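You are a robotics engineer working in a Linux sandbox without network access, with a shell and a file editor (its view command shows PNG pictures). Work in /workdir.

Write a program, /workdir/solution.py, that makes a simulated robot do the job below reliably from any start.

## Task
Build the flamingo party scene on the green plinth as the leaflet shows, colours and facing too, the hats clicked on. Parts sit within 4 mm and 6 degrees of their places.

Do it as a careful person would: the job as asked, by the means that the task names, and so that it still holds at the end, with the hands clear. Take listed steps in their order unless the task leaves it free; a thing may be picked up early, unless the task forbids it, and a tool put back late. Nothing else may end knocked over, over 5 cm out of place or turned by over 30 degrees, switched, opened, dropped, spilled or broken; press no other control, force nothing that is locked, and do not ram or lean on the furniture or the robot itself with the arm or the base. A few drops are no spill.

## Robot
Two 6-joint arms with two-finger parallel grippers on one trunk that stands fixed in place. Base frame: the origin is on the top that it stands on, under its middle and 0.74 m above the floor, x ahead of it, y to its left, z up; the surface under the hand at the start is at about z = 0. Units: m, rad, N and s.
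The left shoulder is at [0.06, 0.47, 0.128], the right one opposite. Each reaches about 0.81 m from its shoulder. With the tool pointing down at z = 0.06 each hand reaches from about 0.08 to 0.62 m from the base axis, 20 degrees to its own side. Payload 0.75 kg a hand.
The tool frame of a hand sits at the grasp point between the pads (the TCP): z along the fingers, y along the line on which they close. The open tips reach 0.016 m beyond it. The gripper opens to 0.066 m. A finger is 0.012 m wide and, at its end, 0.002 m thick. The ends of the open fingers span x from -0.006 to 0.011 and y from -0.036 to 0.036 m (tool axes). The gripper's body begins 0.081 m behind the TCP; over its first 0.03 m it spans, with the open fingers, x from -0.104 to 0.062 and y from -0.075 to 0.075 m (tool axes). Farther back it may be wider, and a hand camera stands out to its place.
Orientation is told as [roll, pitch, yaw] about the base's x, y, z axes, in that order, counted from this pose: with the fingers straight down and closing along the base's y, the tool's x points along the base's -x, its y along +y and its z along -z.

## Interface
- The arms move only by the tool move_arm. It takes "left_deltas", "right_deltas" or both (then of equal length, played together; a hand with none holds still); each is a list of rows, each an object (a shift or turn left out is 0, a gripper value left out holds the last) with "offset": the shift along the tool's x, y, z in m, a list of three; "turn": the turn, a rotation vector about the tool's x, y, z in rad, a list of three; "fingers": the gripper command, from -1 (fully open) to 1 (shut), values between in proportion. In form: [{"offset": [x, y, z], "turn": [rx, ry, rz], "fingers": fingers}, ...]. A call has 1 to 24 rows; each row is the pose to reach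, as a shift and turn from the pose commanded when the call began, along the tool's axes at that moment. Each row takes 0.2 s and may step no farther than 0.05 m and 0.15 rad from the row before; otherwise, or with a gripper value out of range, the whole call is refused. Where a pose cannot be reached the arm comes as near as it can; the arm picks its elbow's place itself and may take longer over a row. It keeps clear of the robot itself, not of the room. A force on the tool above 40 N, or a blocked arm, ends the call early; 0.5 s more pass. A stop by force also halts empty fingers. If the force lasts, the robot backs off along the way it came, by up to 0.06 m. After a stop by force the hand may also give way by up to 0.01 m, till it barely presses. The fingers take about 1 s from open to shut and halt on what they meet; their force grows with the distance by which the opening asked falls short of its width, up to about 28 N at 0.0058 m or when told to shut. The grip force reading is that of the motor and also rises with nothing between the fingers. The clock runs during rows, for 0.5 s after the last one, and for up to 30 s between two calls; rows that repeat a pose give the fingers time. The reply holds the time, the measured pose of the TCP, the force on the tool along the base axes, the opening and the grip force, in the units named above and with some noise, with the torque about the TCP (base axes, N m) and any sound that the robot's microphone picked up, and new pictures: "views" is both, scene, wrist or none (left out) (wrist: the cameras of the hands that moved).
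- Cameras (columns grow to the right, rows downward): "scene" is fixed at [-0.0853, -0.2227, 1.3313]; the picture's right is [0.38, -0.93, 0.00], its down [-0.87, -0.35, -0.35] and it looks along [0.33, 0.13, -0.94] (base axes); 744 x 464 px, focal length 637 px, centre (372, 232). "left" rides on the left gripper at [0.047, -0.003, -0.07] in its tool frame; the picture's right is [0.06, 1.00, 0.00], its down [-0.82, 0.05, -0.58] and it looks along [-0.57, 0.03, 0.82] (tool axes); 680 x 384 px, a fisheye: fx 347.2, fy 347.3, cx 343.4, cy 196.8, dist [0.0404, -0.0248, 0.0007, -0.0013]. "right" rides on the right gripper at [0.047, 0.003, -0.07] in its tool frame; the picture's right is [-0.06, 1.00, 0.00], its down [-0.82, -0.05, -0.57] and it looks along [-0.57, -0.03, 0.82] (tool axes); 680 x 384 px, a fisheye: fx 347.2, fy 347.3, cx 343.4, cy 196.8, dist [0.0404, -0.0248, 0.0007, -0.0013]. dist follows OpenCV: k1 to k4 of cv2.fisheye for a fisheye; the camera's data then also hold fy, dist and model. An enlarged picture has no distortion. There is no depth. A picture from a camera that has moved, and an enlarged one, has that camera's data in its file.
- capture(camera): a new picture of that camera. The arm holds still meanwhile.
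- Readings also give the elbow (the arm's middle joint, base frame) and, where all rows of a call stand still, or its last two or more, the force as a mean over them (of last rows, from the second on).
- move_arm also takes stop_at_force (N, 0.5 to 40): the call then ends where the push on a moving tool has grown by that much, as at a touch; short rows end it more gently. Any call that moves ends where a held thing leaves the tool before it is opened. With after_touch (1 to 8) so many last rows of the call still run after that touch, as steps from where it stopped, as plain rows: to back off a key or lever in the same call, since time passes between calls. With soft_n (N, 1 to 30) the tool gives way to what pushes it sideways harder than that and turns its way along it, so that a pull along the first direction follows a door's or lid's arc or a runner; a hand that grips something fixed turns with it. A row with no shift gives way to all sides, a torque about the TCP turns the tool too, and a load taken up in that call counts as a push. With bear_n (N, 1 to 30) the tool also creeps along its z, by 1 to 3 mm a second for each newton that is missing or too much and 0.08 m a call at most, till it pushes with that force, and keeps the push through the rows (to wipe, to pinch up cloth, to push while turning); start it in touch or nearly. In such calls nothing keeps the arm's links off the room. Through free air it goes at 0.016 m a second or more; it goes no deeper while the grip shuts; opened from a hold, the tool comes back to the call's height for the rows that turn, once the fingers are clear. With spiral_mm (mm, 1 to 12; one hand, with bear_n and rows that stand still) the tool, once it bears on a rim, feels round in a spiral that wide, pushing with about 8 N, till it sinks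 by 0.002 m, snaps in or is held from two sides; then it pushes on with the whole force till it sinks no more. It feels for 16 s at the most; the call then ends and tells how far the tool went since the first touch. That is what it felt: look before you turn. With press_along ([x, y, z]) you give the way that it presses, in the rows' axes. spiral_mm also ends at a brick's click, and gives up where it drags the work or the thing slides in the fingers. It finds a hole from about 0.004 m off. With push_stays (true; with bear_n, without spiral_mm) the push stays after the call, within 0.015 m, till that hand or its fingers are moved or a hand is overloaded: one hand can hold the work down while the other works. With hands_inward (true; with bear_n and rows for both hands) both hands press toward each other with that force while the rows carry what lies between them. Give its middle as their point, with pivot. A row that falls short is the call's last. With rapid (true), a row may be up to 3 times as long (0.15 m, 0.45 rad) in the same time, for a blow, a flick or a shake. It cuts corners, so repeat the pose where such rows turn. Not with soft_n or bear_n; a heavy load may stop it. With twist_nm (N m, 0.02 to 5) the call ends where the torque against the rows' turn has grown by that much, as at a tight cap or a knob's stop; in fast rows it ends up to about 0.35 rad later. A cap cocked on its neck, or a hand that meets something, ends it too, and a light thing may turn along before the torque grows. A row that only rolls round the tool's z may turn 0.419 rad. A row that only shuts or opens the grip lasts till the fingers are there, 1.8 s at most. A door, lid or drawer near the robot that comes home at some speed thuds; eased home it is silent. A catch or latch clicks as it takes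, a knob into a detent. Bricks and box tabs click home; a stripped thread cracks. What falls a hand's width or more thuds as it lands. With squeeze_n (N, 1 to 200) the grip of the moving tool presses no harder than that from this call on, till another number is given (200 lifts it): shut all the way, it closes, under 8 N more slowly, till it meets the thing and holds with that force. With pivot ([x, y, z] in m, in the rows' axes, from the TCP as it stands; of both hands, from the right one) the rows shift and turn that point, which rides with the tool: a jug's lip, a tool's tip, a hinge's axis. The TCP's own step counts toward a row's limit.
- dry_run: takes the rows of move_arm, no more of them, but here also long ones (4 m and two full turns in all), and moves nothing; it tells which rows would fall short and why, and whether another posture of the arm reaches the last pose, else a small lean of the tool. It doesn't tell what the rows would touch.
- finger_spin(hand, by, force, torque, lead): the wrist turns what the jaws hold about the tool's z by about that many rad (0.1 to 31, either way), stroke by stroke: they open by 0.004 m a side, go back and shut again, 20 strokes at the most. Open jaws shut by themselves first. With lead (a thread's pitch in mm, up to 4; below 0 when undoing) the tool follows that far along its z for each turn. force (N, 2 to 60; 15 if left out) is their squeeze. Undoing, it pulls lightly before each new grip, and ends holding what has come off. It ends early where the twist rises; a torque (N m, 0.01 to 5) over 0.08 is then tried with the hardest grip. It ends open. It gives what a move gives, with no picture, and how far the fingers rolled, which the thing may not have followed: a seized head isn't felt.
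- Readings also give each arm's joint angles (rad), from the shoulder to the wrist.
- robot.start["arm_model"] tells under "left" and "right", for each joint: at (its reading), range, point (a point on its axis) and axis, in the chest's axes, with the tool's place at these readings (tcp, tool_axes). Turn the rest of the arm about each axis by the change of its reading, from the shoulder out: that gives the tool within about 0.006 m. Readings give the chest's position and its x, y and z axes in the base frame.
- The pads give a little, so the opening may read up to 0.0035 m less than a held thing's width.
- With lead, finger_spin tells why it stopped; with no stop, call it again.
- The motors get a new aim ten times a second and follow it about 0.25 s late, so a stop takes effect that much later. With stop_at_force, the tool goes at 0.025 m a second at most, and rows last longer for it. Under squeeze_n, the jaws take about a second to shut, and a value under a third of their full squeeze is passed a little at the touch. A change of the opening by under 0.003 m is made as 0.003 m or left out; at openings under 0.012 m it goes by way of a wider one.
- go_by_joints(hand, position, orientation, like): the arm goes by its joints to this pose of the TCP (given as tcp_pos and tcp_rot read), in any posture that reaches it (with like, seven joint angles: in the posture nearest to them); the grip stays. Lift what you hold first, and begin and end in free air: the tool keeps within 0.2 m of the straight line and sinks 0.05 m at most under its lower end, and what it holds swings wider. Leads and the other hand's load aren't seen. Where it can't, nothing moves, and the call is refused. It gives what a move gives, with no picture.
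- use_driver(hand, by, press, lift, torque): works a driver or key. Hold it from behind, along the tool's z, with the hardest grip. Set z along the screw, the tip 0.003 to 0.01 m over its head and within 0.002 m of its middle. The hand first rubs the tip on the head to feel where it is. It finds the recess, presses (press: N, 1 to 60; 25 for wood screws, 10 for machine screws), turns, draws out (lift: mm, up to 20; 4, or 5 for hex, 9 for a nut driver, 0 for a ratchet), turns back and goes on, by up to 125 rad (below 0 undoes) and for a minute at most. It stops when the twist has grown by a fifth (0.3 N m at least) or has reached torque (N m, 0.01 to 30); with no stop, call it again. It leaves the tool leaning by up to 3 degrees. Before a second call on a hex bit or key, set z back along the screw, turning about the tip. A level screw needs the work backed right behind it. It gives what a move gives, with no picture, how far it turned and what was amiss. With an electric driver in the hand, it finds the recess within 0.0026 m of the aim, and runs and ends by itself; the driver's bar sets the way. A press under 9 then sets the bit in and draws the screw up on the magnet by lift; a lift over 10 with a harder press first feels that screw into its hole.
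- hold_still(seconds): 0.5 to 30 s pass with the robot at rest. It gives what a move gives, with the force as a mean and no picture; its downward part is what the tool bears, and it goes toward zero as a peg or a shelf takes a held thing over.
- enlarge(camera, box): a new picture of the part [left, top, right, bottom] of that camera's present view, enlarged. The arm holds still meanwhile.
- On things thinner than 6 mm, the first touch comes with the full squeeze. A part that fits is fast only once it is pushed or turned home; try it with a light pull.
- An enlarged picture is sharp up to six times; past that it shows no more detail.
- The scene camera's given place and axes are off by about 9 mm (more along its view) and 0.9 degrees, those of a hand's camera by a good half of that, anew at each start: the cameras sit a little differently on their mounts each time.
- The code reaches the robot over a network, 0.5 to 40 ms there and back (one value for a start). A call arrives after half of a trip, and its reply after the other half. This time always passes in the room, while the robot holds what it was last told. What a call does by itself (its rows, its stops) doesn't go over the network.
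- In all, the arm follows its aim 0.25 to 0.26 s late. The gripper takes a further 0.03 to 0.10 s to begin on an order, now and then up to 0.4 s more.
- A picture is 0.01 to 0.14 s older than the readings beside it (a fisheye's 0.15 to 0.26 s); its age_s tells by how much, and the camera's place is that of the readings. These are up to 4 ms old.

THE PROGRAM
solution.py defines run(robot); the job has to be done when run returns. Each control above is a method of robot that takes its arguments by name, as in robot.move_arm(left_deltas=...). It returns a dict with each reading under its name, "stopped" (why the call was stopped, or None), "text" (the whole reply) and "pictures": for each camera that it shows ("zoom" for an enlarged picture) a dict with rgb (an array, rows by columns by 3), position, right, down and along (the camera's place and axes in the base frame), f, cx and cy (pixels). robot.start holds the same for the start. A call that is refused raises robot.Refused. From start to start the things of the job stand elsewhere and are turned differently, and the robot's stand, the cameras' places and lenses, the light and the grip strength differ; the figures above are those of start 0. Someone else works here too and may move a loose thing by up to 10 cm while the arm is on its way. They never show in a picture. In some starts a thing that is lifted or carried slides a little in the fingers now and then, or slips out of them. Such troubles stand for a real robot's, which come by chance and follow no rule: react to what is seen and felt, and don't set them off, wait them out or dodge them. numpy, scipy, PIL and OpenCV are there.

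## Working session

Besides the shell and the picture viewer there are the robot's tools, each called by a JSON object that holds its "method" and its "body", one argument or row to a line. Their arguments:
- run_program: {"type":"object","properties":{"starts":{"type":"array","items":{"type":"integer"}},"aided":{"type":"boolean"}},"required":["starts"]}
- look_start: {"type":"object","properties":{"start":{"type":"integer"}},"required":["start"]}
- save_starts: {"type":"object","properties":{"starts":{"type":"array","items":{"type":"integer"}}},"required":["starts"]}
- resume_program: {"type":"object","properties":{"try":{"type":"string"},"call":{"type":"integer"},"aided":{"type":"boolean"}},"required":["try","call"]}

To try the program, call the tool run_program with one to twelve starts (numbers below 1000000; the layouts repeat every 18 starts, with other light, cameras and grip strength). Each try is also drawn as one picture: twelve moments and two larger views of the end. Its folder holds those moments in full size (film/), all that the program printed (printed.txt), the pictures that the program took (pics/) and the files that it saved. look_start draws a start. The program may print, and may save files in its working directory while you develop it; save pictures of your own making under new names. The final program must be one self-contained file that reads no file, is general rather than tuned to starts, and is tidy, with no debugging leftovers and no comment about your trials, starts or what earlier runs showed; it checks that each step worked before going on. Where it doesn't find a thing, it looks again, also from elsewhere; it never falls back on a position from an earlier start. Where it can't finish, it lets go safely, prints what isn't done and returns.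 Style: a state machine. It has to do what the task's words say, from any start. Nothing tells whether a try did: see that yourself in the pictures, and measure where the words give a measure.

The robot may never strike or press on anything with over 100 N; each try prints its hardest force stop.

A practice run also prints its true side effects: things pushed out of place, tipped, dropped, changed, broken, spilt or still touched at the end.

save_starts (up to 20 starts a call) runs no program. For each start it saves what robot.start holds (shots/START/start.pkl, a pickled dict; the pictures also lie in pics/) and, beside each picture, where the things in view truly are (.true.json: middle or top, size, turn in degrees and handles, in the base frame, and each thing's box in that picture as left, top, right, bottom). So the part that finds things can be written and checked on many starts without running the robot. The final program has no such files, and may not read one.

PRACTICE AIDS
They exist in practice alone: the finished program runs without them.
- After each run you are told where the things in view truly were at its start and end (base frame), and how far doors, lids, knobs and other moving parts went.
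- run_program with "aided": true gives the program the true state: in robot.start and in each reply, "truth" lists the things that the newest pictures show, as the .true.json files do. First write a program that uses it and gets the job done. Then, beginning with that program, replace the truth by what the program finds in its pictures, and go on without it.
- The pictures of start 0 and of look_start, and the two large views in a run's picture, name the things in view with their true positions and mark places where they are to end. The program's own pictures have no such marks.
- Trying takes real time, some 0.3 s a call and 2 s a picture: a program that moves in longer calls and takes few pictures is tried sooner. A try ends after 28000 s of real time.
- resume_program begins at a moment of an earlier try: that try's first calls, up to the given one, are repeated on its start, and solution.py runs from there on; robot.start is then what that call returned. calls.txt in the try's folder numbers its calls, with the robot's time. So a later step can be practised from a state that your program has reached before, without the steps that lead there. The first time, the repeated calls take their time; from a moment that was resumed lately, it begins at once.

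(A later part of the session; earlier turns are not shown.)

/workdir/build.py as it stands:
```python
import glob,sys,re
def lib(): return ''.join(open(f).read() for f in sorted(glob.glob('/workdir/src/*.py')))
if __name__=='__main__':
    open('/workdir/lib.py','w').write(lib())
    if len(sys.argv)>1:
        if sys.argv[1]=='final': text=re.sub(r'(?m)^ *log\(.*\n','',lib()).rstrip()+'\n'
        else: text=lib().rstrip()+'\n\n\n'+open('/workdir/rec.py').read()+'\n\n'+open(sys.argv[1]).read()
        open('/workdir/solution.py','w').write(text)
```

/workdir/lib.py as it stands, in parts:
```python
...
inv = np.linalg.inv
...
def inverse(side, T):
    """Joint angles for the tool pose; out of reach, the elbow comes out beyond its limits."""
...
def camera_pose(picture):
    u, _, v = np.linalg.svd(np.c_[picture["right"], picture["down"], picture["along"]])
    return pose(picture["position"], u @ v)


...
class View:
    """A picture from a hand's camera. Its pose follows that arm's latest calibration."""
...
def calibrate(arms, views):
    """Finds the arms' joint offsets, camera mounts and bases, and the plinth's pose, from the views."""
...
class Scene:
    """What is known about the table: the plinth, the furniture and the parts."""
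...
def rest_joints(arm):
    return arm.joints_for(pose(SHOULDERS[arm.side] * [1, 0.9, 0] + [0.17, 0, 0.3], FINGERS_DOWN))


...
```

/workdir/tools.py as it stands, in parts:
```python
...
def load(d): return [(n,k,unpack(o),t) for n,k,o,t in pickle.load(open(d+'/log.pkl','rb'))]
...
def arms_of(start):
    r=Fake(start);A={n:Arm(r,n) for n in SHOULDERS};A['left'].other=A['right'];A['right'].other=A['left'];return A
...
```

```bash
cd /workdir && ls && ls exp && cat tools.py | head -80
```

```text
__pycache__
a.txt
audit.py
b.txt
bak
base0.py
build.py
c1.py
c2.py
cache
cal0.py
cal139.txt
colour_stats.py
dev0.py
dev1.py
dyn.py
e10.py
e6.py
e7.py
e8.py
e9.py
ed.py
exp
fin.py
find_test.py
fitshape.py
fl.py
fl2.py
hats60.py
insp.py
job103.pkl
kin0.py
lean.py
lean2.py
lean3.py
lg.py
lib.py
lifts.pkl
lifts.py
lint.py
loc_test.py
mc.py
mc2.py
meas.py
meas46.py
meas49.py
meas61.py
mem.log
mk103.py
mk139.py
o1.txt
o2.txt
p1.txt
p2.txt
pics
plan_test.py
rec.py
reg.py
reg2.py
reg_a.pkl
reg_b.pkl
runs
sb.py
shots
slides.py
solution.py
src
st.py
start0
stops.py
t.py
t1.py
t2.py
t3.py
tools.py
tp.py
tr.py
tz.py
v.py
v1.py
v2.py
v3.py
v4.py
v5.py
v6.py
v7.py
v8.py
v82.py
vis0.py
viz
wide.py
wide2.py
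drop.py
dry.py
e1.py
e2.py
e3.py
e4.py
full.py
jam.py
jam2.py
probe.py
probe2.py
probe3.py
probe4.py
probe5.py
probe6.py
probe7.py
res.py
shift.py
short.py
survey.py
import sys,pickle,glob,json,time,os; sys.path.insert(0,'/workdir')
import build; open('/workdir/lib.py','w').write(build.lib()); exec(compile(build.lib(),'/workdir/lib.py','exec'))
os.path.exists('/workdir/viz/a.png') and os.remove('/workdir/viz/a.png')
np.set_printoptions(precision=2,suppress=True,linewidth=200)
def unpack(o):
    o=dict(o)
    if 'pictures' in o: o['pictures']={c:{**p,'rgb':cv2.imdecode(p['rgb'],1) if p['rgb'].ndim<3 else p['rgb']} for c,p in o['pictures'].items()}
    return o
def load(d): return [(n,k,unpack(o),t) for n,k,o,t in pickle.load(open(d+'/log.pkl','rb'))]
class Fake:
    Refused=KeyError
    def __init__(s,start): s.start=start
def arms_of(start):
    r=Fake(start);A={n:Arm(r,n) for n in SHOULDERS};A['left'].other=A['right'];A['right'].other=A['left'];return A
def tile(ims,cols,w=None,f='viz/a.png'):
    ims=[np.clip(i,0,255).astype('u1') for i in ims]
    if w: ims=[cv2.resize(i,(w,int(i.shape[0]*w/i.shape[1])),interpolation=cv2.INTER_AREA if w<i.shape[1] else cv2.INTER_CUBIC) for i in ims]
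    H=max(i.shape[0] for i in ims);W=max(i.shape[1] for i in ims)
    ims=[np.pad(i,((0,H-i.shape[0]),(0,W-i.shape[1]),(0,0))) for i in ims]
    while len(ims)%cols: ims.append(ims[0]*0)
    cv2.imwrite('/workdir/'+f,np.vstack([np.hstack(ims[i:i+cols]) for i in range(0,len(ims),cols)])[:,:,::-1])
def sdir(i): return '/workdir/runs/%s_start%d'%('012' if i<3 else '013' if i<15 else '014',i)
def survey(i):
    L=load(sdir(i));A=arms_of(L[0][2]);V=[];truth={}
    for n,k,o,t in L:
        for a in A.values(): a.read(o) if 'left_tcp_pos' in o else 0
        if t=='view':
            for c,p in o['pictures'].items(): V.append(View(A[c],p))
        for th in o.get('truth',[]): truth[(th['name'],tuple(np.round(th['centre'],2)))]=th
    return A,V,list(truth.values())
def calibrated(i):
    A,V,truth=survey(i);f='/workdir/cache/cal%d.pkl'%i
    if not os.path.exists(f):
        os.makedirs('/workdir/cache',exist_ok=True);P=calibrate(list(A.values()),V)
        pickle.dump((P,{n:(a.offsets,a.mount,a.base,a.blind,a.gains) for n,a in A.items()}),open(f,'wb'))
    P,C=pickle.load(open(f,'rb'))
    for n,a in A.items(): a.offsets,a.mount,a.base,a.blind,a.gains=C[n]
    for v in V: v.place();v.develop()
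    return A,V,P,truth
def mosaic(V,O,U,W,ur,wr,s=1.):
    w,u=np.meshgrid(np.arange(wr[1],wr[0],-s),np.arange(ur[0],ur[1],s),indexing='ij')
    Xs=O+(u[...,None]*U+w[...,None]*W)*MM;st=[]
    for v in V:
        c=v.sample(v.project(Xs));c[~v.covers(Xs)|(norm(Xs-v.eye,axis=-1)>.5)]=np.nan;st.append(c.astype('f2'))
    st=np.sort(np.array(st),0);n=np.isfinite(st).sum(0)
    return np.nan_to_num(np.take_along_axis(st,(np.maximum(n-1,0)//2)[None],0)[0].astype('f4'))
def grid(im,ur,wr,s,g=10,lab=2):
    im=np.ascontiguousarray(np.clip(im,0,255).astype('u1'));ov=im.copy()
    for a in range(int(np.ceil(ur[0]/g))*g,int(ur[1])+1,g):
        x=int(round((a-ur[0])/s));cv2.line(ov,(x,0),(x,9999),(0,255,255),1)
        if a%(lab*g)==0:[cv2.putText(i,str(a),(x+1,12),0,.4,(255,0,0)) for i in (im,ov)]
    for a in range(int(np.ceil(wr[0]/g))*g,int(wr[1])+1,g):
        y=int(round((wr[1]-a)/s));cv2.line(ov,(0,y),(9999,y),(0,255,255),1)
        if a%(lab*g)==0:[cv2.putText(i,str(a),(1,y-1),0,.4,(255,0,0)) for i in (im,ov)]
    return cv2.addWeighted(im,.75,ov,.25,0)
def rect(V,O,U,W,ur,wr,s,g=10,gam=1): return grid(255*(mosaic(V,np.array(O),np.array(U),np.array(W),ur,wr,s)/255)**gam,ur,wr,s,g)
def zooms(d,A): return [View(A[k['camera']],o['pictures']['zoom']) for n,k,o,t in load(d) if n=='enlarge']

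import copy
def scene_of(i,fresh=False):
    A,V,P,tr=calibrated(i);f='/workdir/cache/scene%d.pkl'%i
    if fresh or not os.path.exists(f):
        S=Scene(P,V);pickle.dump({k:v for k,v in S.__dict__.items() if k!='parts'},open(f,'wb'))
    S=Scene.__new__(Scene);S.studs=np.zeros((0,16));S.__dict__.update(pickle.load(open(f,'rb')));S.parts=kit()
    g='/workdir/cache/parts%d.pkl'%i
    if os.path.exists(g):
        for p,T in zip(S.parts[:9]+S.parts[9:11][::-1]+S.parts[11:],pickle.load(open(g,"rb"))): p.T=T
    return A,V,S,tr
def overlay(v,parts,crop=None,size=300,T=None):
    """draws outlines; crop=(point,half metres)"""
    im=v.rgb;o=np.zeros(2);k=1.
    if crop is not None:
        c=v.project(crop[0]);h=crop[1]/v.pixel_size(crop[0]);o=c-h;k=size/(2*h)
        im=cv2.warpAffine(im,np.array([[k,0,-k*o[0]],[0,k,-k*o[1]]]),(size,size),flags=cv2.INTER_CUBIC)
    im=im.copy()
    for p in parts:
        if p.T is None and T is None: continue
        pts=outline(p.shape,p.T if T is None else T,v,4/k)[0]
        for u in (v.project(pts)-o)*k:
            if abs(u).max()<5000: cv2.circle(im,(int(u[0]*8),int(u[1]*8)),7,(255,0,0) if p.colour in('teal','blue','beige','purple') else (0,0,255),-1,cv2.LINE_AA,3)
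```

```bash
cd /workdir && cat src/d_arm.py src/c_camera.py && cat exp/full.py && cat meas61.py | head -40
```

```text
# -------------------------------------------------------------------- arms

class Arm:
    """One arm. Its joint angles q are the true ones: the readings plus calibrated offsets."""

    def __init__(self, robot, side):
        self.robot, self.side, self.other = robot, side, None
        self.lens = robot.start["pictures"][side]
        self.given_mount = inv(forward(side, read_joints(robot.start, side))[2]) @ camera_pose(self.lens)
        self.mount, self.offsets, self.base = self.given_mount, np.zeros(6), np.eye(4)
        self.blind = np.zeros(self.lens["rgb"].shape[:2], "u1")
        self.gains = white_balance([self.lens["rgb"]])
        self.aim = None     # the commanded joint angles, while they are known
        self.heard_snap = False
        self.read(robot.start)

    @property
    def q(self):
        return self.reading + self.offsets

    @property
    def tool(self):
        return self.tool_at(self.q)

    def tool_at(self, q):
        return self.base @ forward(self.side, q)[2]

    def joints_for(self, T):
        return inverse(self.side, inv(self.base) @ T)

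    def can_take(self, q):
        """Whether the joints can take these angles. One that has come to rest beyond its limit may stay there."""
        low, high = np.minimum(JOINTS_LOW, self.reading - 0.002), np.maximum(JOINTS_HIGH, self.reading + 0.002)
        return ((q - self.offsets > low) & (q - self.offsets < high)).all(-1)

    def read(self, reply):
        self.reading = read_joints(reply, self.side)
        self.opening = reply[self.side + "_grip_width"]
        self.reply = reply

    def call(self, control, **arguments):
        try:
            reply = getattr(self.robot, control)(**arguments)
        except self.robot.Refused as refusal:
            raise Setback(f"{control} was refused: {refusal}") from refusal
        self.read(reply)
        self.other.read(reply)
        self.heard_snap |= bool(re.search("heard:.*(snap|click)", reply["text"]))
        return reply

    def anchor(self):
        """Rows count from the commanded pose; this call makes that pose a known one."""
        aim = self.reading + friction_lag(self.side, self.reading, 0)
        T = forward(self.side, aim)[2]
        angles = Rotation.from_matrix(T[:3, :3] @ FINGERS_DOWN).as_euler("xyz")
        self.call("go_by_joints", hand=self.side, position=T[:3, 3].tolist(), orientation=angles.tolist(),
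                  like=list(self.reply[self.side + "_joint angles"]))
        self.aim = aim

    def aim_for(self, q, way):
        return q - self.offsets + friction_lag(self.side, q, way)

    def steps(self, a, b, pace=1.0):
        """Aims from a to b, as far apart as rows may be."""
        for n in itertools.count(1):
            aims = np.linspace(a, b, n + 1)
            T = forward(self.side, aims)[2]
            shift, spin = norm(to_twist(inv(T[:-1]) @ T[1:]).reshape(-1, 2, 3), axis=2).max(0)
            if shift < 0.048 * pace and spin < 0.145 * pace:
                return list(aims[1:])

    def move(self, rows):
        """One call of rows. If the arm is stopped on the way, the commanded poses are lost."""
        aim, self.aim = self.aim, None
        reply = self.call("move_arm", **{self.side + "_deltas": rows})
        if reply["stopped"] or "out of reach" in reply["text"]:
            self.other.aim = None
            raise Setback(f"the {self.side} arm was stopped: {reply['stopped'] or 'out of reach'}")
        self.aim = aim

    def send(self, aims):
        """Plays the aims as rows, which count from the commanded pose."""
        while len(aims):
            twists = to_twist(inv(forward(self.side, self.aim)[2]) @ forward(self.side, aims[:24])[2])
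            count = np.argmax(np.r_[norm(twists[:, 3:], axis=1) > 2.4, True])
            self.move([{"offset": twist[:3].tolist(), "turn": twist[3:].tolist()} for twist in twists[:count]])
            self.aim, aims = aims[count - 1], aims[count:]

    def follow(self, *legs, pace=1.0, hold=1):
        """Moves through legs of joint angles, pausing after each so as not to cut the corner."""
        if self.aim is None:
            self.anchor()
        aims, start = [self.aim], self.q
        for leg in map(np.atleast_2d, legs):
            for q in leg:
                aims += self.steps(aims[-1], self.aim_for(q, np.clip((q - start) / 0.005, -1, 1)), pace)
            aims, start = aims + aims[-1:], leg[-1]
        self.send(aims[1:-1] + aims[-1:] * hold)

    def grip(self, opening):
        """Opens the fingers so wide; 0 shuts them with all their force."""
        self.move([{"fingers": float(np.clip(1 - 2 * opening / OPEN, -1, 1))}] * 2)

    def in_sight(self, points):
        """Whether points, given in the camera's frame, show beside the open fingers."""
        size = np.array(self.blind.shape[::-1])
        pixels = np.round(to_pixels(self.lens, points)).astype(int)
        within = pixels.clip(0, size - 1)
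        return (pixels == within).all(-1) & (self.blind[within[..., 1], within[..., 0]] == 0)

    def look(self):
        return View(self, self.robot.capture(camera=self.side)["pictures"][self.side])

    def zoom(self, points):
        """An enlarged picture that holds the points."""
        pixels = to_pixels(self.lens, apply(inv(self.tool @ self.mount), points))
        size = np.array(self.lens["rgb"].shape[1::-1])
        half = np.clip(np.ptp(pixels, axis=0).max() / 2, 57, size[1] / 2)
        middle = np.clip((pixels.min(0) + pixels.max(0)) / 2, half, size - half)
        frame_box = [int(v) for v in np.r_[middle - half, middle + half]]
        return View(self, self.robot.enlarge(camera=self.side, box=frame_box)["pictures"]["zoom"])

    def sighting(self, target, azimuth, elevation, distance, roll=0.0, above=0.25):
        """Joint angles from which the camera sees the target, so far above the picture's middle."""
        eye = pose(target - heading(azimuth, -elevation) * np.asarray(distance)[..., None])
        level = pose(axes=np.c_[Y, Z, X])
        camera = eye @ turn(2, azimuth) @ turn(1, elevation) @ level @ turn(2, roll) @ turn(0, -above)
        return self.joints_for(camera @ inv(self.mount))

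    def boxes(self, q=None):
        """This arm as obstacles."""
        elbow, wrist, tool = forward(self.side, self.q if q is None else q)
        shoulder = SHOULDERS[self.side]
        return np.vstack([capsule(shoulder * [1, 1, 0], shoulder, 0.07), capsule(shoulder, elbow, 0.06),
                          capsule(elbow, wrist, 0.045), moved(self.base @ tool, hand_boxes(self.opening))])


# ----------------------------------------------------------------- cameras

def camera_pose(picture):
    u, _, v = np.linalg.svd(np.c_[picture["right"], picture["down"], picture["along"]])
    return pose(picture["position"], u @ v)


def to_pixels(lens, points):
    """Pixels of points given in the camera's own frame."""
    if "dist" not in lens:
        return lens["f"] * points[..., :2] / np.maximum(points[..., 2:], 1e-3) + [lens["cx"], lens["cy"]]
    r = norm(points[..., :2], axis=-1) + 1e-12
    angle = np.arctan2(r, points[..., 2])
    bent = angle * np.polyval([*lens["dist"][::-1], 1], np.minimum(angle, 1.3) ** 2)
    return (bent / r)[..., None] * points[..., :2] * [lens["f"], lens["fy"]] + [lens["cx"], lens["cy"]]


def to_rays(lens, pixels):
    """Directions in the camera's own frame that the pixels look along."""
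    d = (np.asarray(pixels, float) - [lens["cx"], lens["cy"]]) / [lens["f"], lens.get("fy", lens["f"])]
    if "dist" in lens:
        angle = bent = norm(d, axis=-1) + 1e-12
        for _ in range(5):
            angle = bent / np.polyval([*lens["dist"][::-1], 1], angle ** 2)
        d = d * (np.tan(angle) / bent)[..., None]
    return unit(np.concatenate([d, np.ones(d.shape[:-1] + (1,))], -1))


# Each paint's ranges of hue (degrees), saturation and brightness; a second set is for the paint in glare.
PAINTS = {"yellow": [(39, 68, 0.48, 1, 55, 999), (49, 66, 0.3, 1, 205, 999)],
          "teal": [(150, 191, 0.36, 1, 35, 999)],
          "purple": [(248, 305, 0.27, 1, 40, 999)],
          "pink": [(312, 365, 0.3, 1, 55, 999)],
          "orange": [(5, 35, 0.5, 1, 55, 999), (8, 26, 0.4, 1, 150, 999)],
          "blue": [(193, 242, 0.4, 1, 45, 999)],
          "green": [(76, 138, 0.2, 1, 45, 999)],
          "wood": [(18, 48, 0.22, 0.5, 65, 999)],
          "stick": [(18, 68, 0.22, 0.53, 50, 999), (30, 62, 0.13, 0.5, 215, 999)],
          "pale": [(5, 365, 0, 0.3, 75, 999)],
          "white": [(5, 365, 0, 0.24, 105, 999)],
          "dark": [(5, 365, 0, 0.3, 0, 100)]}


def paint_table():
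    """For each colour a number with one bit for each of the paints that it may be."""
    colours = np.stack(combinations(*[np.arange(1.5, 256, 4)] * 3), -1).astype("f4")
    hsv = cv2.cvtColor(colours[:, None], cv2.COLOR_RGB2HSV)
    hsv[hsv[..., 0] < 5, 0] += 360
    bits = np.zeros(len(hsv), "u2")
    for i, ranges in enumerate(map(np.array, PAINTS.values())):
        bits[((hsv >= ranges[:, ::2]) & (hsv <= ranges[:, 1::2])).all(2).any(1)] |= 1 << i
    return bits.reshape(64, 64, 64)


PAINT_TABLE = paint_table()


def paints_of(rgb):
    return PAINT_TABLE[tuple(np.moveaxis(rgb.astype("u1") // 4, -1, 0))]


def bit(paint):
    return 1 << list(PAINTS).index(paint)


def is_paint(rgb, paint):
    return paints_of(rgb) & bit(paint) > 0


def white_balance(pictures):
    """Gains for red, green and blue that turn the bright, nearly grey things in the pictures grey."""
    rgb = np.reshape([picture[::4, ::4] for picture in pictures], (-1, 3)).astype("f4")
    brightest = rgb.max(1)
    rgb = rgb[(brightest > np.percentile(brightest, 70)) & (rgb.min(1) > 0.74 * brightest) & (brightest < 254)]
    return np.array([205, 204, 200]) / np.median(rgb, 0) if len(rgb) > 500 else np.ones(3)


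class View:
    """A picture from a hand's camera. Its pose follows that arm's latest calibration."""

    def __init__(self, arm, picture):
        self.arm, self.lens = arm, picture
        self.size = np.array(np.shape(picture["rgb"])[1::-1])
        self.reading = inverse(arm.side, camera_pose(picture) @ inv(arm.given_mount))
        self.robot_boxes, self.other_tool = arm.other.boxes(), arm.other.tool
        if arm.opening < OPEN - 3 * MM:
            self.robot_boxes = np.r_[self.robot_boxes, moved(arm.tool, finger_boxes(arm.opening))]
        self.play = 1 * MM      # how far things may lie from where this view shows them
        self.place()
        self.develop()

    def place(self):
        self.T = self.arm.tool_at(self.reading + self.arm.offsets) @ self.arm.mount

    def develop(self):
        self.rgb = np.clip(self.lens["rgb"] * self.arm.gains.astype("f4"), 0, 255).astype("u1")
        self.paints = paints_of(cv2.blur(self.rgb, (3, 3)) if self.lens["f"] > 600 else self.rgb)

    def carried(self, tool):
        """This view, moved along with the other hand to that tool pose."""
        view = copy.copy(self)
        view.T = tool @ inv(self.other_tool) @ self.T
        return view

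    @property
    def eye(self):
        return self.T[:3, 3]

    def project(self, points, T=None):
        T = self.T if T is None else T
        return to_pixels(self.lens, (points - T[:3, 3]) @ T[:3, :3])

    def rays(self, pixels):
        return to_rays(self.lens, pixels) @ self.T[:3, :3].T

    def at_height(self, pixels, z):
        rays = self.rays(pixels)
        return self.eye + rays * (z - self.eye[2]) / np.minimum(rays[..., 2:], -1e-3)

    def pixel_size(self, points):
        return norm(points - self.eye, axis=-1) / self.lens["f"]

    def inside(self, pixels, border=2):
        return ((pixels > border) & (pixels < self.size - 1 - border)).all(-1)

    def covers(self, points, T=None):
        """Whether the points are in the picture and not behind the hand's own open fingers."""
        T = self.T if T is None else T
        return self.inside(self.project(points, T)) & self.arm.in_sight((points - T[:3, 3]) @ T[:3, :3])

    def sees(self, points, obstacles):
        return self.covers(points) & ~hidden(np.r_[obstacles, self.robot_boxes], self.eye, points)

    def lookup(self, points, image):
        """The image's values where the points show."""
        pixels = np.round(self.project(points)).astype(int).clip(0, self.size - 1)
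        return image[pixels[..., 1], pixels[..., 0]]

    def sample(self, pixels):
        flat = pixels.reshape(-1, 2).astype("f4")
        rows = np.pad(flat, ((0, -len(flat) % 256 or 256), (0, 0))).reshape(-1, 256, 2)
        values = cv2.remap(self.rgb, rows, None, cv2.INTER_LINEAR, borderMode=cv2.BORDER_REPLICATE)
        return values.reshape(-1, 3)[:len(flat)].reshape(pixels.shape[:-1] + (3,)).astype("f4")


RESUME=None
def main(robot):
    if RESUME: job,name=restore(RESUME,robot);state=getattr(job,name);[a.read(robot.start) for a in job.arms]
    else: job=Job(robot);state=job.survey
    while state:
        try: state=step(job,state,robot)
        except Setback as s:
            log('!! SETBACK',s);state=job.after(s)
        except (ValueError, IndexError, cv2.error) as e:
            log('!! SETBACK EXC',repr(e),traceback.format_exc());state=job.after(Setback(f"a reckoning failed: {e}"))
        if job.setbacks>25 and state and not job.finishing: state=job.finish
    if job.scene: save((job,'choose',CALLS[0]),'s%04d_end.pkl'%CALLS[0]);log('END setbacks %.1f'%job.setbacks)
    job.report()
import numpy as np
from scipy.optimize import least_squares
# end truth of run 039: order pinkF, orangeF, bunchY, bunchP, bunchV, backdrop, tallV, tallY, shortP, shortO, tallO, tallP, shortY, shortV, presT, presB
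D={163:[324,-8,324,-78,266,18,294,-45,266,-106,357,-44,356,38,333,70,309,37,286,65,356,-133,331,-156,310,-127,285,-155,265,-28,265,-62],
164:[324,-9,324,-78,266,17,294,-45,266,-107,361,-44,356,43,335,70,312,37,288,66,356,-127,334,-154,310,-127,286,-154,266,-28,266,-62],
165:[324,-8,324,-79,266,18,294,-44,266,-107,360,-44,359,40,337,67,308,39,285,67,359,-129,331,-157,310,-127,285,-154,265,-28,266,-62],
166:[324,-8,324,-79,266,18,294,-44,266,-106,360,-44,356,38,334,64,310,38,284,66,356,-127,334,-154,308,-126,284,-153,266,-27,265,-61],
167:[323,-7,323,-77,265,18,293,-43,265,-105,359,-43,355,39,330,68,309,37,285,66,355,-131,330,-155,309,-125,284,-154,265,-27,265,-60],
168:[324,-9,324,-78,266,18,294,-44,266,-106,360,-44,358,38,336,70,311,36,284,65,356,-127,334,-159,310,-127,286,-155,266,-27,266,-61],
169:[324,-9,324,-79,266,18,294,-45,266,-106,358,-44,357,38,332,67,311,38,287,66,356,-133,334,-160,311,-129,286,-155,266,-28,265,-62],
170:[324,-8,325,-78,266,18,294,-44,266,-106,360,-44,358,38,331,68,311,39,286,66,359,-129,334,-159,310,-126,284,-154,266,-27,266,-62],
171:[323,-8,323,-78,266,18,293,-44,266,-106,355,-44,356,38,333,65,308,37,286,66,358,-129,331,-156,309,-126,285,-154,265,-28,266,-62],
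172:[323,-11,322,-81,266,16,293,-47,264,-108,357,-47,359,35,332,65,311,34,288,62,350,-131,331,-162,309,-127,281,-156,265,-29,264,-63],
173:[324,-9,324,-79,266,17,294,-45,266,-107,356,-45,357,38,334,70,311,36,284,63,355,-133,337,-157,310,-127,286,-155,266,-29,266,-63],
174:[324,-9,324,-79,266,17,294,-45,266,-107,358,-45,355,38,331,67,309,37,284,67,353,-130,331,-156,308,-126,284,-156,265,-28,265,-62]}
N='pinkF orangeF bunchY bunchP bunchV backdrop tallV tallY shortP shortO tallO tallP shortY shortV presT presB'.split()
S=np.array([[12,36],[12,-34],[-46,62],[-18,0],[-46,-62],[46,0],[44,85],[22,112],[-2,82],[-26,110],[44,-85],[22,-112],[-2,-82],[-26,-110],[-46,17],[-46,-17]],float)
ref=[2,3,4,14,15]
print('    ',' '.join('%11s'%n for n in N))
for s,v in D.items():
    P=np.array(v,float).reshape(-1,2)
    def loc(x):
        c,sn=np.cos(x[2]),np.sin(x[2]);return (P-x[:2])@np.array([[c,-sn],[sn,c]])-S
    def res(x):
        e=loc(x);return np.r_[e[ref].ravel(),e[[0,1,5],1],.25*e[6:14].ravel()]
    x=least_squares(res,[300,-45,0]).x;e=loc(x)
    print(s,' '.join('%5.1f,%5.1f'%tuple(a) for a in e),'max %.1f'%np.linalg.norm(e,axis=1).max(),N[np.linalg.norm(e,axis=1).argmax()])
```

```bash
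cd /workdir && cat mk139.py && ls runs | tail -15 && ls runs/061_start172 && ls runs/061_start172/pics | sed -n '1,6p;1660,1720p' | tr '\n' ' ' && sed -n '770,830p' runs/061_start172/calls.txt | cut -c1-160
```

```text
from tools import *
d='/workdir/runs/049_start139/pics/'
start=pickle.load(open('shots/139/start.pkl','rb'))
A=arms_of(start)
def view(name,side):
    p=json.load(open(d+name+'.json'));p['rgb']=cv2.imread(d+name+'.png')[:,:,::-1];a=A[side]
    a.reading=inverse(side,camera_pose(p)@inv(a.given_mount));a.other.reading=rest_joints(a.other)-a.other.offsets
    return View(a,p)
names=[os.path.basename(f)[:-4] for f in sorted(glob.glob(d+'0*t.png'))][2:34]
V=[view(n,n.split('_')[1]) for n in names]
P=calibrate([A['left'],A['right']],V);a=A['left']
print('OFF=',a.offsets.round(5).tolist());print('BASE=',to_twist(a.base).round(5).tolist())
open('cal139.txt','w').write('OFF=%r;BASE=%r\n'%(a.offsets.round(6).tolist(),to_twist(a.base).round(6).tolist()))
q=np.array([-1.091,0.494,1.454,-0.382,0.73,-2.48]);a.reading=q
T=a.tool;end=a.joints_for(shifted(T,-0.064*T[:3,2]))-a.offsets
print(forward('left',q)[2][:3,3]*1000,forward('left',end)[2][:3,3]*1000,end.round(3).tolist())
060_start160
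060_start161
060_start162
061_start163
061_start164
061_start165
061_start166
061_start167
061_start168
061_start169
061_start170
061_start171
061_start172
061_start173
061_start174
calls.txt
film
film.png
pics
printed.txt
solution.py
000_left.json 000_left.png 000_right.json 000_right.png 000_scene.json 000_scene.png 770 1397.1 s enlarge
771 1399.6 s move_arm
772 1399.7 s enlarge
773 1403.6 s move_arm
774 1407.5 s move_arm
775 1407.5 s enlarge
776 1411.1 s move_arm
777 1411.1 s enlarge
778 1413.5 s move_arm
779 1417.6 s move_arm
780 1417.6 s enlarge
781 1419.8 s move_arm
782 1421.1 s move_arm
783 1422.2 s move_arm
784 1423.1 s move_arm
785 1424.5 s move_arm
786 1426.3 s move_arm
787 1426.3 s enlarge
788 1427.3 s move_arm
789 1428.2 s move_arm
790 1430.0 s move_arm
791 1432.3 s move_arm
792 1434.2 s move_arm
793 1438.2 s move_arm
794 1438.2 s enlarge
795 1441.7 s move_arm
796 1441.7 s enlarge
797 1444.2 s move_arm
798 1448.2 s move_arm
799 1448.2 s enlarge
800 1450.3 s move_arm
801 1451.5 s move_arm
802 1452.4 s move_arm
803 1453.8 s move_arm
804 1455.5 s move_arm
805 1455.5 s enlarge
806 1456.5 s move_arm
807 1457.5 s move_arm
808 1459.2 s move_arm
809 1461.3 s move_arm
810 1463.1 s move_arm
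811 1467.0 s move_arm
812 1467.0 s enlarge
813 1470.5 s move_arm
814 1470.5 s enlarge
815 1473.0 s move_arm
816 1476.5 s move_arm
817 1476.5 s enlarge
818 1478.7 s move_arm
819 1479.8 s move_arm
820 1480.9 s move_arm
821 1481.8 s move_arm
822 1483.2 s move_arm
823 1485.2 s move_arm
824 1485.2 s enlarge
825 1486.2 s move_arm
826 1487.2 s move_arm
827 1488.9 s move_arm
828 1491.2 s move_arm
829 1492.9 s move_arm
830 1496.8 s move_arm
```

```bash
cd /workdir && ls runs/061_start172/pics | wc -l && ls runs/061_start172/pics/*.png | xargs -n1 basename | sort -n | awk -F_ '$1>=815' | tr '\n' ' ' && cat mk103.py | head -40 && ls shots | tr '\n' ' '
```

```text
448
818_zoom.png 824_zoom.png 826_zoom.png 829_zoom.png 831_zoom.png 834_zoom.png 836_zoom.png 839_zoom.png 847_zoom.png 854_zoom.png 856_zoom.png 859_zoom.png 865_zoom.png 872_zoom.png 874_zoom.png 877_zoom.png 884_zoom.png 891_zoom.png 894_zoom.png 897_zoom.png 903_zoom.png 911_zoom.png 913_zoom.png 917_zoom.png 919_zoom.png 922_zoom.png 924_zoom.png 927_zoom.png 929_zoom.png 933_zoom.png 941_zoom.png 948_zoom.png 950_zoom.png 953_zoom.png 955_zoom.png 958_zoom.png 960_zoom.png 963_zoom.png 970_zoom.png 977_zoom.png 979_zoom.png 982_zoom.png 989_zoom.png 997_zoom.png 999_zoom.png 1002_zoom.png 1011_zoom.png 1018_zoom.png 1020_zoom.png 1023_zoom.png 1030_zoom.png 1037_zoom.png 1039_zoom.png 1042_zoom.png 1050_zoom.png 1057_zoom.png 1059_zoom.png 1062_zoom.png 1069_zoom.png 1076_zoom.png 1078_zoom.png 1081_zoom.png 1088_zoom.png 1095_zoom.png 1097_zoom.png 1100_zoom.png 1102_zoom.png from tools import *
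d='/workdir/runs/039_start103/pics/'
start=pickle.load(open('shots/103/start.pkl','rb'))
class F:
    start=start;Refused=KeyError
job=Job(Rec(F()));A={a.side:a for a in job.arms}
def view(name,side):
    p=json.load(open(d+name+'.json'));p['rgb']=cv2.imread(d+name+'.png')[:,:,::-1];a=A[side]
    a.reading=inverse(side,camera_pose(p)@inv(a.given_mount));a.other.reading=rest_joints(a.other)-a.other.offsets
    return View(a,p)
names=[os.path.basename(f)[:-4] for f in sorted(glob.glob(d+'0*t.png'))][2:34]
V=[view(n,n.split('_')[1]) for n in names]
S=job.scene=Scene(calibrate(job.arms,V),V);S.find(S.parts[13:],V);S.find_studs(V)
for p in S.parts[:13]: p.T=S.goal(p);p.seated=p.clicked=p.handled=True
p=job.part=S.parts[13];job.views=[view('591_zoom','right'),view('593_zoom','right')];S.find([p],job.views)
job.plan();a=job.grip.arm
a.aim=a.reading.copy()
send,grip,zoom=Arm.send,Arm.grip,Arm.zoom
def fsend(s,aims): s.aim=aims[-1]
Arm.send=fsend;Arm.grip=lambda s,o:setattr(s,'opening',o)
def fzoom(s,pts):
    print('planned pre-grasp',1000*s.tool_at(s.aim+s.offsets)[:3,3]);v=view('596_zoom','right');print('true',1000*s.tool[:3,3]);return v
Arm.zoom=fzoom
job.approach();a.follow(job.way,pace=.4,hold=2)
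print('grasp pose',1000*a.tool_at(job.way[-1])[:3,3],'reading frame',1000*forward('right',job.way[-1]-a.offsets)[2][:3,3],'part',1000*p.T[:3,3],p.T[:3,2],1000*p.heart)
for b in job.arms: b.robot=job.arms[0].robot
save((job,'lift',545),'/workdir/job103.pkl')
0 1 10 103 11 12 13 139 14 15 16 17 2 3 4 5 6 7 8 9 
```

{"method": "save_starts", "body": {
  "starts": [172]
}}

```text
shots/172: start.pkl, pics/000_scene.true.json, pics/000_right.true.json, pics/000_left.true.json
```

```bash
cd /workdir && export OMP_NUM_THREADS=1 OPENBLAS_NUM_THREADS=1 && cat > mk172.py <<'E'
from tools import *
d='/workdir/runs/061_start172/pics/'
start=pickle.load(open('shots/172/start.pkl','rb'))
A=arms_of(start)
def view(name,side=None):
    p=json.load(open(d+name+'.json'));p['rgb']=cv2.imread(d+name+'.png')[:,:,::-1]
    if side is None: side=p.get('camera') or p.get('of')
    a=A[side]
    a.reading=inverse(side,camera_pose(p)@inv(a.given_mount));a.other.reading=rest_joints(a.other)-a.other.offsets
    return View(a,p)
names=[os.path.basename(f)[:-4] for f in sorted(glob.glob(d+'0*t.png'))][2:34]
V=[view(n,n.split('_')[1]) for n in names]
P=calibrate([A['left'],A['right']],V);S=Scene(P,V)
pickle.dump((A,S),open('cache/s172.pkl','wb'))
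print(json.load(open(d+'824_zoom.json')))
print(P)
E
time python3 mk172.py
```

```text
{'position': [0.1198, 0.0516, 0.2476], 'right': [0.5105, 0.8567, -0.0746], 'down': [0.3599, -0.1341, 0.9233], 'along': [0.7809, -0.4981, -0.3768], 'f': 626.6, 'cx': 303.0, 'cy': 438.1, 'age_s': 0.196}
[[ 1.   -0.01 -0.    0.3 ]
 [ 0.01  1.    0.   -0.04]
 [ 0.   -0.    1.    0.03]
 [ 0.    0.    0.    1.  ]]
real	0m7.709s
user	0m6.889s
sys	0m0.290s
```

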